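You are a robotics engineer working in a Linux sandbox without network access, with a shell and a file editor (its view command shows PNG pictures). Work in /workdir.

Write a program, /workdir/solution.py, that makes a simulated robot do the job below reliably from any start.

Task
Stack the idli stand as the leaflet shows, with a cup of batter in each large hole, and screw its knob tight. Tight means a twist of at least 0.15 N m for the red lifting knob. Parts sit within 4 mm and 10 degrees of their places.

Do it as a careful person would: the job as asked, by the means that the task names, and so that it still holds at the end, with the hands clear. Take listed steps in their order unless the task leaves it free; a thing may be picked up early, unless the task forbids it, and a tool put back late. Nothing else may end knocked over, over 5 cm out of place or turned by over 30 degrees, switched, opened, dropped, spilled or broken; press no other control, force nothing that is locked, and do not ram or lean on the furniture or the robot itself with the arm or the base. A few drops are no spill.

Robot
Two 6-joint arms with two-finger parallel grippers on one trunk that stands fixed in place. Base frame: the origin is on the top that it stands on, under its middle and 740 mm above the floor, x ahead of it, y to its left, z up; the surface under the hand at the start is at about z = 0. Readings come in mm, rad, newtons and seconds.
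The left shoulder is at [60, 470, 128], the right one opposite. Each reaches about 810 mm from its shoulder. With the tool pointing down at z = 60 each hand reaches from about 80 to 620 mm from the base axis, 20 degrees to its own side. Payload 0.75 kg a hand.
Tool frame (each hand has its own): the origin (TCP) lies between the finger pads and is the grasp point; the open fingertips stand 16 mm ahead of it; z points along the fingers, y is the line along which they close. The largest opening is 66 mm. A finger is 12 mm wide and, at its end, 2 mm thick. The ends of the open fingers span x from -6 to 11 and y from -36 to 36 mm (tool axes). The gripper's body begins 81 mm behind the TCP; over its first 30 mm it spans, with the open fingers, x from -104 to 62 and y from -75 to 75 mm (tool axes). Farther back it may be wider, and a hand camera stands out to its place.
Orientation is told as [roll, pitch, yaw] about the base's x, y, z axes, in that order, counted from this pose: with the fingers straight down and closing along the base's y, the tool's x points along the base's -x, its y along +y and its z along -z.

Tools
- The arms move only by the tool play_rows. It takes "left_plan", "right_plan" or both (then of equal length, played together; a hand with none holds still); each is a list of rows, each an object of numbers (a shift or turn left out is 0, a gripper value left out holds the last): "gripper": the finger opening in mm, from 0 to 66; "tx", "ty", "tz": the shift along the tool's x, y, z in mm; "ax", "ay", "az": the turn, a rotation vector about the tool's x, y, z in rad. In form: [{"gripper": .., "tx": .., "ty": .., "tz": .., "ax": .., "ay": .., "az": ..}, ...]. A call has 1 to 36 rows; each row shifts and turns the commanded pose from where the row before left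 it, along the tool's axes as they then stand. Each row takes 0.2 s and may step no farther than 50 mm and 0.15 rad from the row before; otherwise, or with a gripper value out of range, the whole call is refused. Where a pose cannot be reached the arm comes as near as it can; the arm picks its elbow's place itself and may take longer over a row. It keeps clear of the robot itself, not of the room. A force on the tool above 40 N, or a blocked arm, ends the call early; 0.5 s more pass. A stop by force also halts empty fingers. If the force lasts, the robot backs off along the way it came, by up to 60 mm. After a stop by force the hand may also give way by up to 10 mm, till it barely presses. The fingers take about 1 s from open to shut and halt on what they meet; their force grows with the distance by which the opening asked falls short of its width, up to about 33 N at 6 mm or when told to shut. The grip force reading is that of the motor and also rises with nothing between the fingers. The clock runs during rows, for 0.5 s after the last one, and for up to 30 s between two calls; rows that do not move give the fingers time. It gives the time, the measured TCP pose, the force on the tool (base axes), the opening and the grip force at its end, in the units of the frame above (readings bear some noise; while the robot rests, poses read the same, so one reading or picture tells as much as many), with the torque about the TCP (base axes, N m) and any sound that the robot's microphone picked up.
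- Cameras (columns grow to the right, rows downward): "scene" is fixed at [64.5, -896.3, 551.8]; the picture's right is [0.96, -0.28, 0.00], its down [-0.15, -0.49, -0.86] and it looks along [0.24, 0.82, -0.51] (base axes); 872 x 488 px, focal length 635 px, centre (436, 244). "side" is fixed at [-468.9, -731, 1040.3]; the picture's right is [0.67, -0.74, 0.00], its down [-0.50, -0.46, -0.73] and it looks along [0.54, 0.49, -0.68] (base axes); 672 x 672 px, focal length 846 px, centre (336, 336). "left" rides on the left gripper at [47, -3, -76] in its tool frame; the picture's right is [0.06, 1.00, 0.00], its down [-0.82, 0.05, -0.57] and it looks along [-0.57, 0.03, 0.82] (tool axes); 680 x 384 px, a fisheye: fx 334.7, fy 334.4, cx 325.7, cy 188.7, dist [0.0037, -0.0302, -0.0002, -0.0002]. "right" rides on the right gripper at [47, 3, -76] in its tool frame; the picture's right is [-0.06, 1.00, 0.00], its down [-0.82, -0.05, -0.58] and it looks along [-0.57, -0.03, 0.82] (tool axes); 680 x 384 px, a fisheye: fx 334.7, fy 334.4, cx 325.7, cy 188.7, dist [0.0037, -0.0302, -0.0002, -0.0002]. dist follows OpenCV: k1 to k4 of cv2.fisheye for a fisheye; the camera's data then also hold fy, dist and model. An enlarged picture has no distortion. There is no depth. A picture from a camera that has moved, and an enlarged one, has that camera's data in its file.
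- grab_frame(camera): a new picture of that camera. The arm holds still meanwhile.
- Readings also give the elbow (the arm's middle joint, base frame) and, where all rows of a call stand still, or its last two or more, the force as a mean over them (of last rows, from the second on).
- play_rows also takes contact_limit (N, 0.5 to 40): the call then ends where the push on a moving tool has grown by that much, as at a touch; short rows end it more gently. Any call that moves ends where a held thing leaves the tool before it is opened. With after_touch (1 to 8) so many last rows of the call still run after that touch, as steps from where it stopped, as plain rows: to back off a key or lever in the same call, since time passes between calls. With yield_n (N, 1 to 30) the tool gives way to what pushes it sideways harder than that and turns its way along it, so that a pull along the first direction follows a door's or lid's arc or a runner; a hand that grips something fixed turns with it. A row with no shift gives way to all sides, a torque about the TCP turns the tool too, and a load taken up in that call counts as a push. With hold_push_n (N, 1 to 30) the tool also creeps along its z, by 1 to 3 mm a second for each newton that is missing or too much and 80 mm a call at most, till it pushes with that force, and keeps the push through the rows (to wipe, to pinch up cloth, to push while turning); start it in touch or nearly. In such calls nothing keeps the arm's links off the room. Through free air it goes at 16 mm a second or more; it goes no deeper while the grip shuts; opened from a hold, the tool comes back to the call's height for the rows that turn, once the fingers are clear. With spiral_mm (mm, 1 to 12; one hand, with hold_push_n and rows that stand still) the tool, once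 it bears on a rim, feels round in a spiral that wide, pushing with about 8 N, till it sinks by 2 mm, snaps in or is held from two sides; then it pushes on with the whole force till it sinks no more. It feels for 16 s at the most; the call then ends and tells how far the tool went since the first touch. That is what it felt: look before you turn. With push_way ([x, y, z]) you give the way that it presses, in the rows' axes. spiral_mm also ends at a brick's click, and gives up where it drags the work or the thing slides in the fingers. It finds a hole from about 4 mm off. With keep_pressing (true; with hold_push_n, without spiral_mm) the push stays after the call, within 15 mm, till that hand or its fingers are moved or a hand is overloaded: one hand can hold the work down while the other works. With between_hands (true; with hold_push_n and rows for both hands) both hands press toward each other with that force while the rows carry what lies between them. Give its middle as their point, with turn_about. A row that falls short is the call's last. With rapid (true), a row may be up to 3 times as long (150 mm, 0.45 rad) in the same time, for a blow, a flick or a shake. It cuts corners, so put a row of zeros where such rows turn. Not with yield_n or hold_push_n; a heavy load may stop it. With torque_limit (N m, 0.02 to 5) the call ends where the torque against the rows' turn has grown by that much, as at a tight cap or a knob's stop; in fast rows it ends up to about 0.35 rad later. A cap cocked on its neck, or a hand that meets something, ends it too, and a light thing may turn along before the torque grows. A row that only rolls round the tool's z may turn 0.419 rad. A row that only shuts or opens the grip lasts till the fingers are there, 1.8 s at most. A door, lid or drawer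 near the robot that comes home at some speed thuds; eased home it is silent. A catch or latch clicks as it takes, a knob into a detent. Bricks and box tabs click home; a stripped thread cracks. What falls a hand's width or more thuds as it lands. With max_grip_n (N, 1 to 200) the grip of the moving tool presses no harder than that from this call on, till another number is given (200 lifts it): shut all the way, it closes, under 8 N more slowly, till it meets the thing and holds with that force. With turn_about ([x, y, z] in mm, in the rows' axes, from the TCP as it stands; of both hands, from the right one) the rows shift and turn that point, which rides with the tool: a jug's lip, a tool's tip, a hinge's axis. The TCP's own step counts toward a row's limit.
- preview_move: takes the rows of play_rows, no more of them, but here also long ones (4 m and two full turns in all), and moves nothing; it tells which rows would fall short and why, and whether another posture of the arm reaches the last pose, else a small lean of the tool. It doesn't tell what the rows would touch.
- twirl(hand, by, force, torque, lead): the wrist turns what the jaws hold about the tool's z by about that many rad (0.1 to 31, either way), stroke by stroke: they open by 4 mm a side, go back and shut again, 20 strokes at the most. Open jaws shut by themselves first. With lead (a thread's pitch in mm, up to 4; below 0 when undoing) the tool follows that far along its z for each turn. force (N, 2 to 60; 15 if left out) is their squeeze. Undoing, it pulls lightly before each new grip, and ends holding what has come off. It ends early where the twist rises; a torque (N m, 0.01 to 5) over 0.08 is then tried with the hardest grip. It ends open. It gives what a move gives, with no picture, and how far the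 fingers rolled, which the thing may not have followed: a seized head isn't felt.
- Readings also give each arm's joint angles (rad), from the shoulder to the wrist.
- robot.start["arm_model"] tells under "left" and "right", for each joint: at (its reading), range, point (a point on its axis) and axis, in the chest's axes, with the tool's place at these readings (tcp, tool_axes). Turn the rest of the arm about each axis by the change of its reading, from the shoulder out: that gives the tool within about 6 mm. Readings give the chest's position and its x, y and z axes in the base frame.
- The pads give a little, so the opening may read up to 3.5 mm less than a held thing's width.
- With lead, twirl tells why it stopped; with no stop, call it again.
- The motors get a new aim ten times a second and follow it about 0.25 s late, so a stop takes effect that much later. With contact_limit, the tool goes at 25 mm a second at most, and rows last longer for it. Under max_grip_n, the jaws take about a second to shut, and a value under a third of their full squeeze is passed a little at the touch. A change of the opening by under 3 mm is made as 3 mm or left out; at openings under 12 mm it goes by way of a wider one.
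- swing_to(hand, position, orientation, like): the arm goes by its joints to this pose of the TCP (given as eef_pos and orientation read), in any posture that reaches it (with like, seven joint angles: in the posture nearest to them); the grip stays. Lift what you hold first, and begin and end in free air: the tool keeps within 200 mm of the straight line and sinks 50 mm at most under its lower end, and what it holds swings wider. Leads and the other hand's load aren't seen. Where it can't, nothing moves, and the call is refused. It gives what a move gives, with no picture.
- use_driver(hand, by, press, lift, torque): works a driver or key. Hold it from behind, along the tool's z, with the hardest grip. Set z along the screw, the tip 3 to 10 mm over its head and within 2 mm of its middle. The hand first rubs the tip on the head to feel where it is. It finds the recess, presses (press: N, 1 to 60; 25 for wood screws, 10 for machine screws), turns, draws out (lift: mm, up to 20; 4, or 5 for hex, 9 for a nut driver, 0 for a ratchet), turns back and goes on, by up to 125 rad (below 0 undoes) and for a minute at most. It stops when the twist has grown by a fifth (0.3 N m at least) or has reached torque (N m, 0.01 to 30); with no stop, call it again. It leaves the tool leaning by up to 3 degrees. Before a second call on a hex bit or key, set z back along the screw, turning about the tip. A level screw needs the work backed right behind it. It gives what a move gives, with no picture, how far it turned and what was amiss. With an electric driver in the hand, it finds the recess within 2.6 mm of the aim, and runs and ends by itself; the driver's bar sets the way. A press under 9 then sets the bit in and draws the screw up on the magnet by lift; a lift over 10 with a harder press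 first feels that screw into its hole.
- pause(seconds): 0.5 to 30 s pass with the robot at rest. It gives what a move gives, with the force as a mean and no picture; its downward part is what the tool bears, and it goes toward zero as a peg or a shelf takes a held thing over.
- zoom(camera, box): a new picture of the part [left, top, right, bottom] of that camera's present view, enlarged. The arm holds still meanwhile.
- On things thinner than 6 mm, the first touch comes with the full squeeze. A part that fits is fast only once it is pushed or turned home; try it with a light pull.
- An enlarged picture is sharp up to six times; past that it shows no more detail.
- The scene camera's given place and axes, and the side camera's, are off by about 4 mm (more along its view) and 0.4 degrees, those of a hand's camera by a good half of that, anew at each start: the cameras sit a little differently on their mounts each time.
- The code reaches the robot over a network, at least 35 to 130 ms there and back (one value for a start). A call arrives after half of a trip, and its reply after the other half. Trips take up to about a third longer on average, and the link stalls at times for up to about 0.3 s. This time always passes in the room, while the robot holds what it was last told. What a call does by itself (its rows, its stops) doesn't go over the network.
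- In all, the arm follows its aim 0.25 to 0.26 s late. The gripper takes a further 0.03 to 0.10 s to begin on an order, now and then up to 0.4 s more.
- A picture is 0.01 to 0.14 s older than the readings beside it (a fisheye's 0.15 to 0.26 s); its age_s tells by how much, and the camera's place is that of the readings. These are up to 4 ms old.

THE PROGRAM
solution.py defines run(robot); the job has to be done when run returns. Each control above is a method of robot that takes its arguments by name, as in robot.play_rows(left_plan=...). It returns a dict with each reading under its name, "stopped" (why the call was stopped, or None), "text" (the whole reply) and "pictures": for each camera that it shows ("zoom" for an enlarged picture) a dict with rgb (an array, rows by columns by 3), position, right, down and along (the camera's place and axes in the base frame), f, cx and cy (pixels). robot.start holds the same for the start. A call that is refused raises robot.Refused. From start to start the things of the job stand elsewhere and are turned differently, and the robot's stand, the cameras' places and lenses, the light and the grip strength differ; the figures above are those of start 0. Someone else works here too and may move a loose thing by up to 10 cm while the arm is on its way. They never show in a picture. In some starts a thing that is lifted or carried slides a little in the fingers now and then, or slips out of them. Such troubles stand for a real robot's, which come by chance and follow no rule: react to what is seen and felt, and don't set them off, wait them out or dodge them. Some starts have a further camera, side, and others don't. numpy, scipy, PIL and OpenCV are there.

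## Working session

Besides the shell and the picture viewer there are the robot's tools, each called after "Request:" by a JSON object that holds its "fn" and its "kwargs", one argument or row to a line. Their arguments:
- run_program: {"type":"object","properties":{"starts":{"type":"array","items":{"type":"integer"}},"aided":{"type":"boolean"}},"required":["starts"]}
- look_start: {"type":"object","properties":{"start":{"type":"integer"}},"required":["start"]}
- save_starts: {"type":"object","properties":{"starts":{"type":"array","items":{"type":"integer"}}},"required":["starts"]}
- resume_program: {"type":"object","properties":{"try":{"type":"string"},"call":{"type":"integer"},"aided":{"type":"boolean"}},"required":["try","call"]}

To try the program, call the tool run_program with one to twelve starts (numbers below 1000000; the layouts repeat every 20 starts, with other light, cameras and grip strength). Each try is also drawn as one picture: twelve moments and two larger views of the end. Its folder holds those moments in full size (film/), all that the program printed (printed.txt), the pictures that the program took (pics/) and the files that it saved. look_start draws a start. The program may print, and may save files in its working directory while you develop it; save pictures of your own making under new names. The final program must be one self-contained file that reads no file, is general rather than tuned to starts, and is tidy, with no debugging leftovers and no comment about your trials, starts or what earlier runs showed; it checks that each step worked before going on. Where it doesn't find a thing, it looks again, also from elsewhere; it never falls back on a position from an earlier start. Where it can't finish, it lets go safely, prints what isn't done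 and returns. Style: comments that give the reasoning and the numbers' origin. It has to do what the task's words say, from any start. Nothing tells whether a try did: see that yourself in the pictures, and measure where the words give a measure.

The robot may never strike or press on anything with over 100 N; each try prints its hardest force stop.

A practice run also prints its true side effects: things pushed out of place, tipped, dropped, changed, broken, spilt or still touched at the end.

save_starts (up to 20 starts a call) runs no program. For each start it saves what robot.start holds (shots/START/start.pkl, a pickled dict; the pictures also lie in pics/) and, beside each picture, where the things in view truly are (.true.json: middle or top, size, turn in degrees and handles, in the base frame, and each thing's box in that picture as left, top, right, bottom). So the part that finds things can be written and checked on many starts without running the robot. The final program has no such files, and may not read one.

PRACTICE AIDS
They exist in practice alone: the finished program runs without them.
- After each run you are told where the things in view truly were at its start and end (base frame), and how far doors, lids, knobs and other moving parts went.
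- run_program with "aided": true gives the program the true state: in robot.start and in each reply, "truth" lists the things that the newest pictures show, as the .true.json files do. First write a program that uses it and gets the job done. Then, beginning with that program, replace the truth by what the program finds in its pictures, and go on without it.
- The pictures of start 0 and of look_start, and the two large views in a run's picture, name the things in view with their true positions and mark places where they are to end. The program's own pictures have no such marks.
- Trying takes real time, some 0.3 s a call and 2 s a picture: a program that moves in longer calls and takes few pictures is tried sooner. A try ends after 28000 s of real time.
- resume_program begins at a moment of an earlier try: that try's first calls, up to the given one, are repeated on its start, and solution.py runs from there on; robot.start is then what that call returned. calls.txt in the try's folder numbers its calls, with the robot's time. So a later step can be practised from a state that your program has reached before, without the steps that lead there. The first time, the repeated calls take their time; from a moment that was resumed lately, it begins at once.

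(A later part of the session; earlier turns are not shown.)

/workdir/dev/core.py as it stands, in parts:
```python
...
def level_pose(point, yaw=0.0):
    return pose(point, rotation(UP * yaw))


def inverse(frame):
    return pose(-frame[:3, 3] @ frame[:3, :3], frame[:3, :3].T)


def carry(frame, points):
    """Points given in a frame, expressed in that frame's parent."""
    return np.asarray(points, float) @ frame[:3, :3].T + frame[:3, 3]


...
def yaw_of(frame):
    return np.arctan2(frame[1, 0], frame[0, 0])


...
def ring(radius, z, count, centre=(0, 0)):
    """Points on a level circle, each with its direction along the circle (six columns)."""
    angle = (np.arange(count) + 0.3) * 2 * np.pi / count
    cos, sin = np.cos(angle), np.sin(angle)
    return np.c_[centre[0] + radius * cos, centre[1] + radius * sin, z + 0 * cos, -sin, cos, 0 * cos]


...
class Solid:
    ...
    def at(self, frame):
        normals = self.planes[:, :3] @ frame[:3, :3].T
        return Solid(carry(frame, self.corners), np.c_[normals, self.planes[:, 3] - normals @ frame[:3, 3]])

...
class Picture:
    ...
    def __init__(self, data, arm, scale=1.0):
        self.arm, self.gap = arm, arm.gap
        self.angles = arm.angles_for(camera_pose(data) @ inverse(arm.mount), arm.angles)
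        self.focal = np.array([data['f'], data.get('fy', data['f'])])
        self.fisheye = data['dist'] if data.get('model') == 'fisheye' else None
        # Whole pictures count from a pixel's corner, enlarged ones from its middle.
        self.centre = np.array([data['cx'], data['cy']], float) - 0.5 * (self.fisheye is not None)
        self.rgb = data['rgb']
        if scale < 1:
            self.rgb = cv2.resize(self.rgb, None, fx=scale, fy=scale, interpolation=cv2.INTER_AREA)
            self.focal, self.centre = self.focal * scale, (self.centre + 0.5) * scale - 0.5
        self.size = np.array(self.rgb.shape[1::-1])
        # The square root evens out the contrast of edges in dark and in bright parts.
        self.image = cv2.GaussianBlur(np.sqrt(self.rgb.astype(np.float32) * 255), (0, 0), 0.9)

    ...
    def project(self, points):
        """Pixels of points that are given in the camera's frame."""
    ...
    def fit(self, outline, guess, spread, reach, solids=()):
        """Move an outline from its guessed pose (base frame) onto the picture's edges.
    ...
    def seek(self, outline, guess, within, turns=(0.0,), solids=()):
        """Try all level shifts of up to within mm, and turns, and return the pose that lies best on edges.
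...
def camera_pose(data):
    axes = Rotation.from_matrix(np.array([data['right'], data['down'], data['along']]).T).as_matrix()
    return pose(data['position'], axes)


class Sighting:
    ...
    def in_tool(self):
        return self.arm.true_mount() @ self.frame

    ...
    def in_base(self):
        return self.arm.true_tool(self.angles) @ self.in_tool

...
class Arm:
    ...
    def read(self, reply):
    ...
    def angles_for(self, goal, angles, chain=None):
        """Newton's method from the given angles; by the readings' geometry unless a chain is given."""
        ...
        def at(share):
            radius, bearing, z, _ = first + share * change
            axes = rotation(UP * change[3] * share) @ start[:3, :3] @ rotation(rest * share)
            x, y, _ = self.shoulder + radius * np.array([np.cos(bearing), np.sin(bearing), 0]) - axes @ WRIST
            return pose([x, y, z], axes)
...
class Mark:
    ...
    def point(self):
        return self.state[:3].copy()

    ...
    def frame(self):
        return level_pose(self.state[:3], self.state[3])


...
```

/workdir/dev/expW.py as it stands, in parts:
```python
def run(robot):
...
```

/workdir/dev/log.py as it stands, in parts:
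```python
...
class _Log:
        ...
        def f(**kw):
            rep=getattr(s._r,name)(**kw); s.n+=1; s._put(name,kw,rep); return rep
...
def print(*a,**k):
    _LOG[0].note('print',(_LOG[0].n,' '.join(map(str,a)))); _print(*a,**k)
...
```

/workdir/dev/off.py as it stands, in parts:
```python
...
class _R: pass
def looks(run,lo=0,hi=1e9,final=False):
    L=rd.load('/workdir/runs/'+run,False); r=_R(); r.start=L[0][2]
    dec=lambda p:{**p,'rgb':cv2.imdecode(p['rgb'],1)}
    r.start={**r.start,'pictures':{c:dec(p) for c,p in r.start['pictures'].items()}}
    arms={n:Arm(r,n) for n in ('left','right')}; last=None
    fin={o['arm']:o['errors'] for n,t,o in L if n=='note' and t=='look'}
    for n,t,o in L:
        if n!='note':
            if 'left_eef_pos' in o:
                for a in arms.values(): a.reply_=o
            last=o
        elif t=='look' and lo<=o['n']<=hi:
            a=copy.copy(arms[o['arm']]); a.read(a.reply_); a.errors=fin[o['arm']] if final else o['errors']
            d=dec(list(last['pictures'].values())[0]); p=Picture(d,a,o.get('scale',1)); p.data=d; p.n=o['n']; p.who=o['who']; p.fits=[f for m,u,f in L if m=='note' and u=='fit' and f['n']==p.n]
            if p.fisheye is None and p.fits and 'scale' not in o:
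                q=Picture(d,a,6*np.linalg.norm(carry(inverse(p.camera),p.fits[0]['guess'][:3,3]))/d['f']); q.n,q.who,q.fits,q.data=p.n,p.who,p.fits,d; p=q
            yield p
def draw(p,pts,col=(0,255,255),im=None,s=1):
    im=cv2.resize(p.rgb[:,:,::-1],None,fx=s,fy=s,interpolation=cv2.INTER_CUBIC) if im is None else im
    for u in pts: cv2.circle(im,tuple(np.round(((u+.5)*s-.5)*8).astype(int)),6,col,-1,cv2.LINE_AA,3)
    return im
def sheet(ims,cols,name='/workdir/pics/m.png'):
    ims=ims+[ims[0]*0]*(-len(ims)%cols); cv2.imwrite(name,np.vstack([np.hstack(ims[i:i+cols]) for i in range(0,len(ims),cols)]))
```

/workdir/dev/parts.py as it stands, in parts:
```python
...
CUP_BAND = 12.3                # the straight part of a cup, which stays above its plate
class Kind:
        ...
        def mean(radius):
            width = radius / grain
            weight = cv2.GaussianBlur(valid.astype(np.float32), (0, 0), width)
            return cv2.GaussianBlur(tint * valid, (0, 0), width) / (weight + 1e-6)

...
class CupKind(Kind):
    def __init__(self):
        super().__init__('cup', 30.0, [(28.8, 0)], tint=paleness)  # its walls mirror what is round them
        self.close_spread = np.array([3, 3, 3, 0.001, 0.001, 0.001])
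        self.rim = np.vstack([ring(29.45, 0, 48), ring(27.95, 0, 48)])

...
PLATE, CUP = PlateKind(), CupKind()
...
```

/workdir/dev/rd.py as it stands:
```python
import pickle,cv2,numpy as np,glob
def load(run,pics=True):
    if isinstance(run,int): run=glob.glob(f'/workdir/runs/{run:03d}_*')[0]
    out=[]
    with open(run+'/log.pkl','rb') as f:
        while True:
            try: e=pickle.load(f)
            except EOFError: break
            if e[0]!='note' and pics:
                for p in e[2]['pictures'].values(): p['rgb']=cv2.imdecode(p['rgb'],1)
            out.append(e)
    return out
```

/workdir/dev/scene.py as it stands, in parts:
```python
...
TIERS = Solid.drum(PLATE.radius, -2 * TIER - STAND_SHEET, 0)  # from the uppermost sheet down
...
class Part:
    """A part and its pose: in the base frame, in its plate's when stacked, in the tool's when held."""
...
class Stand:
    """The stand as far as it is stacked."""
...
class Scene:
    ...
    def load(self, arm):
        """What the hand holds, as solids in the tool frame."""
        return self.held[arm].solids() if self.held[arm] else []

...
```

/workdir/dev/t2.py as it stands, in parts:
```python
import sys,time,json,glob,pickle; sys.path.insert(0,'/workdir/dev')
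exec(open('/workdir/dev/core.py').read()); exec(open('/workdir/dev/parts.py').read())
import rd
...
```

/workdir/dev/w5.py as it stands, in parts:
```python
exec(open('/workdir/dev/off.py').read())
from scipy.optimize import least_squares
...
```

```bash
cd /workdir && python3 - <<'EOF'
p='dev/core.py'; s=open(p).read()
s=s.replace('''        self.arm, self.gap = arm, arm.gap
        self.angles = arm.angles_for(camera_pose(data) @ inverse(arm.mount), arm.angles)
''','''        # A picture's own pose data are not used: they lie a millimetre off the hand's readings.
        self.arm, self.gap, self.angles = arm, arm.gap, arm.angles
''')
open(p,'w').write(s)
p='dev/off.py'; s=open(p).read()
s=s.replace("""            d=dec(list(last['pictures'].values())[0]); p=""","""            d=dec(list(last['pictures'].values())[0])
            if int(run[:3])<=16: a.angles=a.angles_for(camera_pose(d)@inverse(a.mount),a.angles)
            p=""")
s=s.replace("L=rd.load('/workdir/runs/'+run,False); r=_R()","L=rd.load('/workdir/runs/'+run,False); NF={}\n    for m,u,f in L:\n        if m=='note' and u=='fit': NF.setdefault(f['n'],[]).append(f)\n    r=_R()").replace("[f for m,u,f in L if m=='note' and u=='fit' and f['n']==p.n]","NF.get(p.n,[])")
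open(p,'w').write(s)
EOF
cat > dev/c1.py <<'EOF'
exec(open('/workdir/dev/off.py').read())
H=[];T=[];S=[]
for r in (1,2,4,13,14,19):
    for p in looks(f'015_start{r}',100):
        if p.arm.name!='left': continue
        p.run=r; p.data=None; p.arm.robot=None; p.arm.whole_picture=None; p.arm.reply=p.arm.reply_=None; p.image=None
        w=[f['who'][-1] for f in p.fits]
        if 'measure_held' in w: H.append(p)
        elif 'sight_part' in w: T.append(p)
        elif 'is_seated' in w: S.append(p)
print(len(H),len(T),len(S)); pickle.dump((H,T,S),open('/tmp/cups.pkl','wb'))
EOF
python3 dev/c1.py; cat > dev/c2.py <<'EOF'
exec(open('/workdir/dev/off.py').read())
H,T,S=pickle.load(open('/tmp/cups.pkl','rb'))
for p in H+T+S: p.image=cv2.GaussianBlur(np.sqrt(p.rgb.astype(np.float32)*255),(0,0),0.9)
EOF
cat > dev/c3.py <<'EOF'
exec(open('/workdir/dev/c2.py').read())
outer=lambda e:ring(29.45,0,64)
def v_cur(p,g,sp): return p.fit(CUP.outline,g,sp,3.5)
def v_outer(p,g,sp): return p.fit(outer,g,sp,3.5)
def v_seek(p,g,sp): return p.fit(CUP.outline,p.seek(CUP.outline,g,5),sp,0.5)
def v_seeko(p,g,sp): return p.fit(outer,p.seek(CUP.outline,g,5),sp,0.5)
for name,v in (('cur',v_cur),('outer',v_outer),('seek',v_seek),('seek+outer',v_seeko)):
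    out=[]
    for p in H:
        g=[f for f in p.fits if f['who'][-1]=='measure_held'][0]['guess']; s=v(p,g,CUP.close_spread); out.append((p.run,s.in_tool[1,3],s.match,(s.in_base-g)[2,3]))
    o=np.array(out); y=np.concatenate([o[o[:,0]==r,1]-np.median(o[o[:,0]==r,1]) for r in set(o[:,0])])
    t=np.array([v(p,p.fits[0]['guess'],CUP.spread).match for p in T])
    print(name,'held y sd',y.std().round(2),'max',np.abs(y).max().round(2),'match pct',np.percentile(o[:,2],[0,10,50]),'dz',o[:,3].mean().round(2),o[:,3].std().round(2),'| tray',np.sort(t)[:9],np.median(t))
EOF
python3 dev/c3.py
```

```text
68 71 73
cur held y sd 0.36 max 1.24 match pct [0.43 0.53 0.74] dz 0.3 1.31 | tray [0.   0.33 0.49 0.54 0.55 0.55 0.56 0.56 0.56] 0.8854166666666666
outer held y sd 0.38 max 1.96 match pct [0.43 0.7  0.89] dz -1.72 1.78 | tray [0.   0.22 0.36 0.38 0.38 0.41 0.41 0.42 0.42] 0.9375
seek held y sd 0.31 max 1.63 match pct [0.46 0.58 0.82] dz -0.18 0.59 | tray [0.   0.52 0.52 0.53 0.55 0.57 0.57 0.57 0.57] 0.8854166666666666
seek+outer held y sd 0.21 max 0.89 match pct [0.22 0.6  0.84] dz -0.4 0.67 | tray [0.   0.4  0.48 0.5  0.52 0.52 0.52 0.55 0.55] 0.953125
```

```bash
cd /workdir && cat > dev/c3.py <<'EOF'
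exec(open('/workdir/dev/c2.py').read())
outer=lambda e:ring(29.45,0,64)
def v_seek(p,g,sp): return p.fit(CUP.outline,p.seek(CUP.outline,g,5),sp,0.5)
def v_seeko(p,g,sp): return p.fit(outer,p.seek(CUP.outline,g,5),sp,0.5)
def v_seekoo(p,g,sp): return p.fit(outer,p.seek(outer,g,5),sp,0.5)
def v_seeko1(p,g,sp): return p.fit(outer,p.seek(CUP.outline,g,5),sp,1.2)
for name,v in (('seek',v_seek),('seek+outer',v_seeko),('seek outer+outer',v_seekoo),('seek+outer wide',v_seeko1)):
    ss=[v(p,p.fits[0]['guess'],CUP.close_spread) for p in T]; t=np.array([s.match for s in ss]); dz=np.array([s.in_base[2,3]-34 for s in ss])
    print(name,'| tray',np.sort(t)[:9],np.median(t),'dz',np.percentile(dz,[0,10,50,90,100]))
    out=[]
    for p in H:
        g=[f for f in p.fits if f['who'][-1]=='measure_held'][0]['guess']; s=v(p,g,CUP.close_spread); out.append((p.run,s.in_tool[1,3],s.match,(s.in_base-g)[2,3]))
    o=np.array(out); y=np.concatenate([o[o[:,0]==r,1]-np.median(o[o[:,0]==r,1]) for r in set(o[:,0])])
    print('     held y sd',y.std().round(2),'max',np.abs(y).max().round(2),'match pct',np.percentile(o[:,2],[0,10,50]),'dz',o[:,3].mean().round(2),o[:,3].std().round(2))
ss=[v_seeko1(p,p.fits[0]['guess'],CUP.close_spread) for p in T]; ims=[]
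for i in np.argsort([s.match for s in ss])[:6]:
    p,s=T[i],ss[i]; c=p.project(s.frame[:3,3]).astype(int)*2; im=np.pad(draw(p,p.project(carry(s.frame,outer(0)[:,:3])),s=2),((200,200),(200,200),(0,0))); ims.append(cv2.putText(im[c[1]:c[1]+400,c[0]:c[0]+400].copy(),f'{p.run} {p.n} {s.match:.2f}',(4,16),0,.5,(0,255,255)))
sheet(ims,3)
EOF
python3 dev/c3.py
```

```text
seek | tray [0.   0.57 0.67 0.82 0.83 0.85 0.85 0.88 0.88] 0.9375 dz [-3.45 -1.3  -0.63  0.02  0.37]
     held y sd 0.31 max 1.63 match pct [0.46 0.58 0.82] dz -0.18 0.59
seek+outer | tray [0.   0.77 0.78 0.84 0.9  0.91 0.91 0.91 0.92] 0.984375 dz [-3.25 -1.54 -0.73 -0.03  0.29]
     held y sd 0.21 max 0.89 match pct [0.22 0.6  0.84] dz -0.4 0.67
seek outer+outer | tray [0.   0.7  0.83 0.84 0.86 0.9  0.91 0.92 0.92] 0.984375 dz [-3.39 -1.54 -0.73 -0.03  0.29]
     held y sd 0.4 max 1.22 match pct [0.44 0.54 0.85] dz -0.49 0.79
seek+outer wide | tray [0.   0.78 0.78 0.86 0.89 0.91 0.92 0.92 0.92] 0.984375 dz [-3.33 -1.52 -0.73 -0.01  0.29]
     held y sd 0.21 max 0.82 match pct [0.22 0.61 0.85] dz -0.45 0.77
```

View /workdir/pics/m.png

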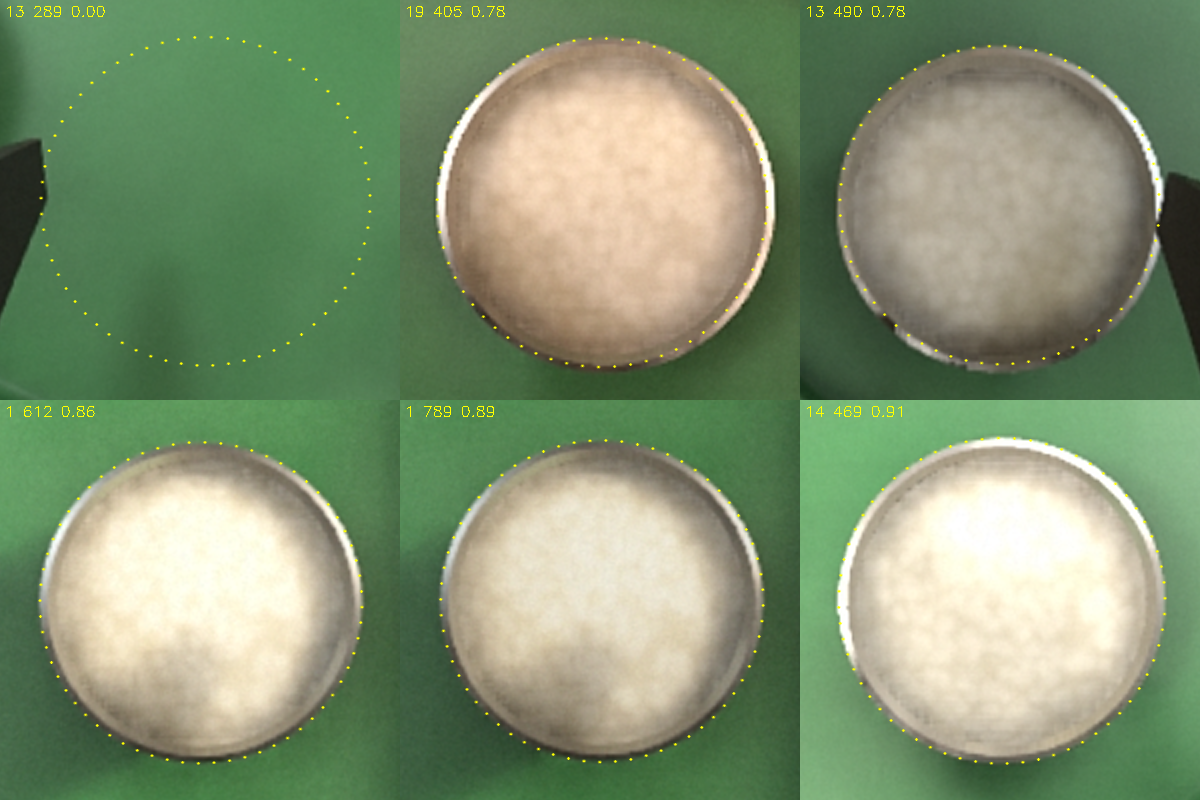

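```bash
cd /workdir && sed -i 's/ring(29.45, 0, 48), ring(27.95, 0, 48)/ring(29.25, 0, 48), ring(27.8, 0, 48)/' dev/parts.py && cat > dev/c4.py <<'EOF'
exec(open('/workdir/dev/c2.py').read())
import re
ST={}
for r in (1,2,4,13,14,19):
    placed=[];cur=None
    for n,t,o in rd.load(f'/workdir/runs/015_start{r}',False):
        if n=='note' and t=='print':
            if o[1].startswith('CUP'):
                s=tuple(map(float,re.findall(r'-?36.06',o[1])))
                if cur and s!=cur: placed=placed+[cur]
                cur=s
            if o[1].startswith('THREAD'): placed=[];cur=None
        if n=='note' and t=='look': ST[r,o['n']]=(placed,cur)
def state(p):
    f=[f for f in p.fits if f['who'][-1]=='sight_stand'][0]; st=Stand(f['guess']); st.tip=level_pose([*f['guess'][:2,3],164],yaw_of(f['guess']))
    placed,cur=ST[p.run,p.n]; st.parts=[Part(CUP,level_pose([*s,CUP_BAND])) for s in placed]; new=Part(CUP,level_pose([*cur,CUP_BAND]))
    held=[g for g in p.fits if g['who'][-1]=='measure_held']
    solids=st.solids([TIERS])+([CUP.solid.at(held[0]['guess'])] if held else new.solids(st.plate))
    return f,st,new,solids,bool(held)
if __name__=='__main__':
  for p in sorted(H+S,key=lambda p:(p.run,p.n)):
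    if p.run not in (1,13) or (p.run==1 and p.n<180): continue
    f,st,new,solids,held=state(p)
    s=p.fit(st.outline,st.plate,[4,4,.3,.04,.04,.05],4,solids)
    if not s: continue
    B=s.in_base; tilt=np.degrees(B[2,:2]); load=sum([q.point[:2] for q in st.parts+[new]*(not held)],np.zeros(2))/36.06
    print(p.run,p.n,'z',round(B[2,3]),'held' if held else 'seat','old',round(f['match'],2),'new',round(s.match,2),'slope x,y',tilt.round(1),'load',load,'seat moved',(carry(B,new.point)-carry(f['base'],new.point)).round(1))
EOF
python3 dev/c4.py
```

```text
1 195 z 24 held old 0.59 new 0.64 slope x,y [-1.4 -1.8] load [-1. -1.] seat moved [-0.2  0.  -1.9]
1 201 z 24 seat old 0.61 new 0.61 slope x,y [-0.2  0.1] load [0. 0.] seat moved [-0.   0.2 -0.1]
1 260 z 68 held old 0.75 new 0.79 slope x,y [0.1 1.6] load [0. 0.] seat moved [ 0.2 -0.  -1.3]
1 267 z 68 seat old 0.51 new 0.76 slope x,y [0.9 1.8] load [-1. -1.] seat moved [ 0.8 -0.3 -1.2]
1 281 z 68 held old 0.72 new 0.63 slope x,y [0.1 2.8] load [-1. -1.] seat moved [ 0.8 -1.8  1.7]
1 287 z 68 seat old 0.65 new 0.74 slope x,y [ 2.1 -0.7] load [-2.  0.] seat moved [ 0.4 -0.5 -1.8]
1 298 z 68 held old 0.7 new 0.85 slope x,y [1.4 0.4] load [-2.  0.] seat moved [ 1.3 -0.9  0.6]
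1 304 z 68 seat old 0.7 new 0.87 slope x,y [3.5 1.5] load [-1. -1.] seat moved [ 1.6 -0.4  1.7]
1 315 z 68 held old 0.67 new 0.76 slope x,y [0.5 1.3] load [-1. -1.] seat moved [0.3 0.6 0.9]
1 322 z 68 seat old 0.8 new 0.79 slope x,y [0.1 0.6] load [0. 0.] seat moved [-0.1  0.2  0.4]
1 443 z 112 held old 0.84 new 0.79 slope x,y [0.1 0.6] load [0. 0.] seat moved [ 0.3  0.2 -0.6]
1 449 z 112 seat old 0.6 new 0.75 slope x,y [0.4 4.3] load [-1. -1.] seat moved [ 1.5 -0.5 -2.8]
1 451 z 112 seat old 0.73 new 0.79 slope x,y [1.2 1.1] load [-1. -1.] seat moved [ 0.4 -0.5 -1.2]
1 453 z 112 seat old 0.61 new 0.83 slope x,y [2.5 1.6] load [-1. -1.] seat moved [ 1.2 -1.7 -2.4]
1 455 z 112 seat old 0.64 new 0.87 slope x,y [3.  3.6] load [-1. -1.] seat moved [-0.3 -0.7 -4.1]
1 467 z 112 held old 0.59 new 0.88 slope x,y [2.4 2.1] load [-1. -1.] seat moved [ 1.9  0.6 -0.2]
1 473 z 113 seat old 0.6 new 0.73 slope x,y [ 2.3 -0.7] load [-2.  0.] seat moved [ 0.4 -0.6 -1.3]
1 485 z 112 held old 0.68 new 0.82 slope x,y [ 3.6 -0.4] load [-2.  0.] seat moved [ 0.9 -0.3  2.7]
1 491 z 112 seat old 0.71 new 0.75 slope x,y [1.2 2. ] load [-1. -1.] seat moved [ 1.4 -0.5 -0.2]
1 798 z 112 held old 0.67 new 0.58 slope x,y [1.4 0.1] load [-1. -1.] seat moved [ 0.3 -0.6  1. ]
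1 804 z 113 seat old 0.68 new 0.77 slope x,y [0.3 0.6] load [0. 0.] seat moved [0.  0.4 0.5]
13 125 z 24 held old 0.86 new 0.86 slope x,y [ 1.4 -0.3] load [0. 0.] seat moved [-0.5  0.3 -0.7]
13 131 z 24 seat old 0.8 new 0.86 slope x,y [ 1.6 -0.2] load [-1. -1.] seat moved [-0.6  0.3 -0.9]
13 145 z 24 held old 0.81 new 0.81 slope x,y [-0.1 -0.1] load [-1. -1.] seat moved [-0.7  0.1 -0.4]
13 153 z 24 seat old 0.8 new 0.83 slope x,y [1.3 0.1] load [ 0. -2.] seat moved [-0.8 -0.4  0.7]
13 165 z 24 held old 0.75 new 0.8 slope x,y [0.4 1.1] load [ 0. -2.] seat moved [ 0.2 -0.9 -0. ]
13 171 z 24 seat old 0.79 new 0.77 slope x,y [ 1.2 -0.5] load [-1. -1.] seat moved [ 0.  -0.4 -1.5]
13 183 z 24 held old 0.67 new 0.57 slope x,y [ 1.8 -0.6] load [-1. -1.] seat moved [-1.1  1.9  0.8]
13 189 z 24 seat old 0.53 new 0.67 slope x,y [0.8 2.6] load [0. 0.] seat moved [-0.4 -1.   1.9]
13 251 z 68 held old 0.62 new 0.74 slope x,y [ 1.3 -0.3] load [0. 0.] seat moved [-0.3 -0.  -0.5]
13 259 z 68 seat old 0.46 new 0.75 slope x,y [2.5 1. ] load [-1. -1.] seat moved [-0.3 -0.5 -2. ]
13 262 z 68 seat old 0.66 new 0.84 slope x,y [-0.7  2.4] load [-1. -1.] seat moved [ 1.  -0.8 -0.8]
13 264 z 68 seat old 0.66 new 0.81 slope x,y [4.1 2.3] load [-1. -1.] seat moved [ 0.1 -0.8 -4.3]
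13 277 z 68 held old 0.6 new 0.76 slope x,y [2.4 3.5] load [-1. -1.] seat moved [-0.7 -1.9 -0.7]
13 285 z 68 seat old 0.65 new 0.78 slope x,y [-0.7  1.8] load [ 0. -2.] seat moved [-0.4 -0.1 -1.7]
13 319 z 68 held old 0.8 new 0.79 slope x,y [0.7 0.7] load [ 0. -2.] seat moved [-0.2 -0.5 -0.1]
13 328 z 68 held old 0.71 new 0.79 slope x,y [0.8 0.8] load [ 0. -2.] seat moved [-0.7 -1.2  0. ]
13 336 z 68 seat old 0.66 new 0.72 slope x,y [-0.3  1.9] load [-1. -1.] seat moved [-0.2 -0.5  1.2]
13 348 z 68 held old 0.54 new 0.59 slope x,y [-1.3 -1.3] load [-1. -1.] seat moved [-0.4  1.5 -1.5]
13 354 z 68 held old 0.61 new 0.61 slope x,y [ 1.4 -0.9] load [-1. -1.] seat moved [-3.   1.   0.8]
13 362 z 68 seat old 0.63 new 0.67 slope x,y [-0.5  0.5] load [0. 0.] seat moved [ 0.2 -0.1 -0.1]
13 419 z 112 held old 0.77 new 0.86 slope x,y [-0.8  0.5] load [0. 0.] seat moved [ 0.4  0.2 -1.3]
13 426 z 113 seat old 0.6 new 0.94 slope x,y [-2.   1.8] load [ 1. -1.] seat moved [ 0.9 -0.7 -1.4]
13 429 z 112 seat old 0.76 new 0.84 slope x,y [-1.9  1.7] load [ 1. -1.] seat moved [ 1.8 -2.4 -2.1]
13 431 z 112 seat old 0.73 new 0.88 slope x,y [-1.4  2.3] load [ 1. -1.] seat moved [ 2.  -1.1 -2.1]
13 433 z 112 seat old 0.71 new 0.84 slope x,y [-2.7  2. ] load [ 1. -1.] seat moved [ 1.  -0.9 -3. ]
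13 445 z 112 held old 0.66 new 0.89 slope x,y [-1.8  1.7] load [ 1. -1.] seat moved [ 1.7 -0.8  0.1]
13 451 z 112 seat old 0.6 new 0.82 slope x,y [-0.8  2.6] load [ 0. -2.] seat moved [ 1.9 -1.8 -1.1]
13 453 z 112 seat old 0.63 new 0.64 slope x,y [0.8 0.5] load [ 0. -2.] seat moved [-1.6 -0.5 -1. ]
13 455 z 112 seat old 0.58 new 0.81 slope x,y [-1.   2.3] load [ 0. -2.] seat moved [ 2.1 -1.6 -0.5]
13 457 z 112 seat old 0.87 new 0.9 slope x,y [-1.3  0.8] load [ 0. -2.] seat moved [ 0.6 -0.3  0.2]
13 469 z 112 held old 0.6 new 0.78 slope x,y [-0.9  2.6] load [ 0. -2.] seat moved [ 1.7 -0.3  2.3]
13 477 z 113 seat old 0.64 new 0.68 slope x,y [0.5 0.6] load [-1. -1.] seat moved [-0.4 -0.5 -0. ]
13 507 z 112 held old 0.7 new 0.77 slope x,y [-1.2  0.1] load [-1. -1.] seat moved [ 0.5  0.3 -0.5]
13 515 z 112 seat old 0.56 new 0.59 slope x,y [-2.  -1.3] load [0. 0.] seat moved [-0.5  1.5 -1.7]
13 517 z 112 seat old 0.78 new 0.81 slope x,y [ 1.6 -0.5] load [0. 0.] seat moved [-0.6  0.2  0.4]
```

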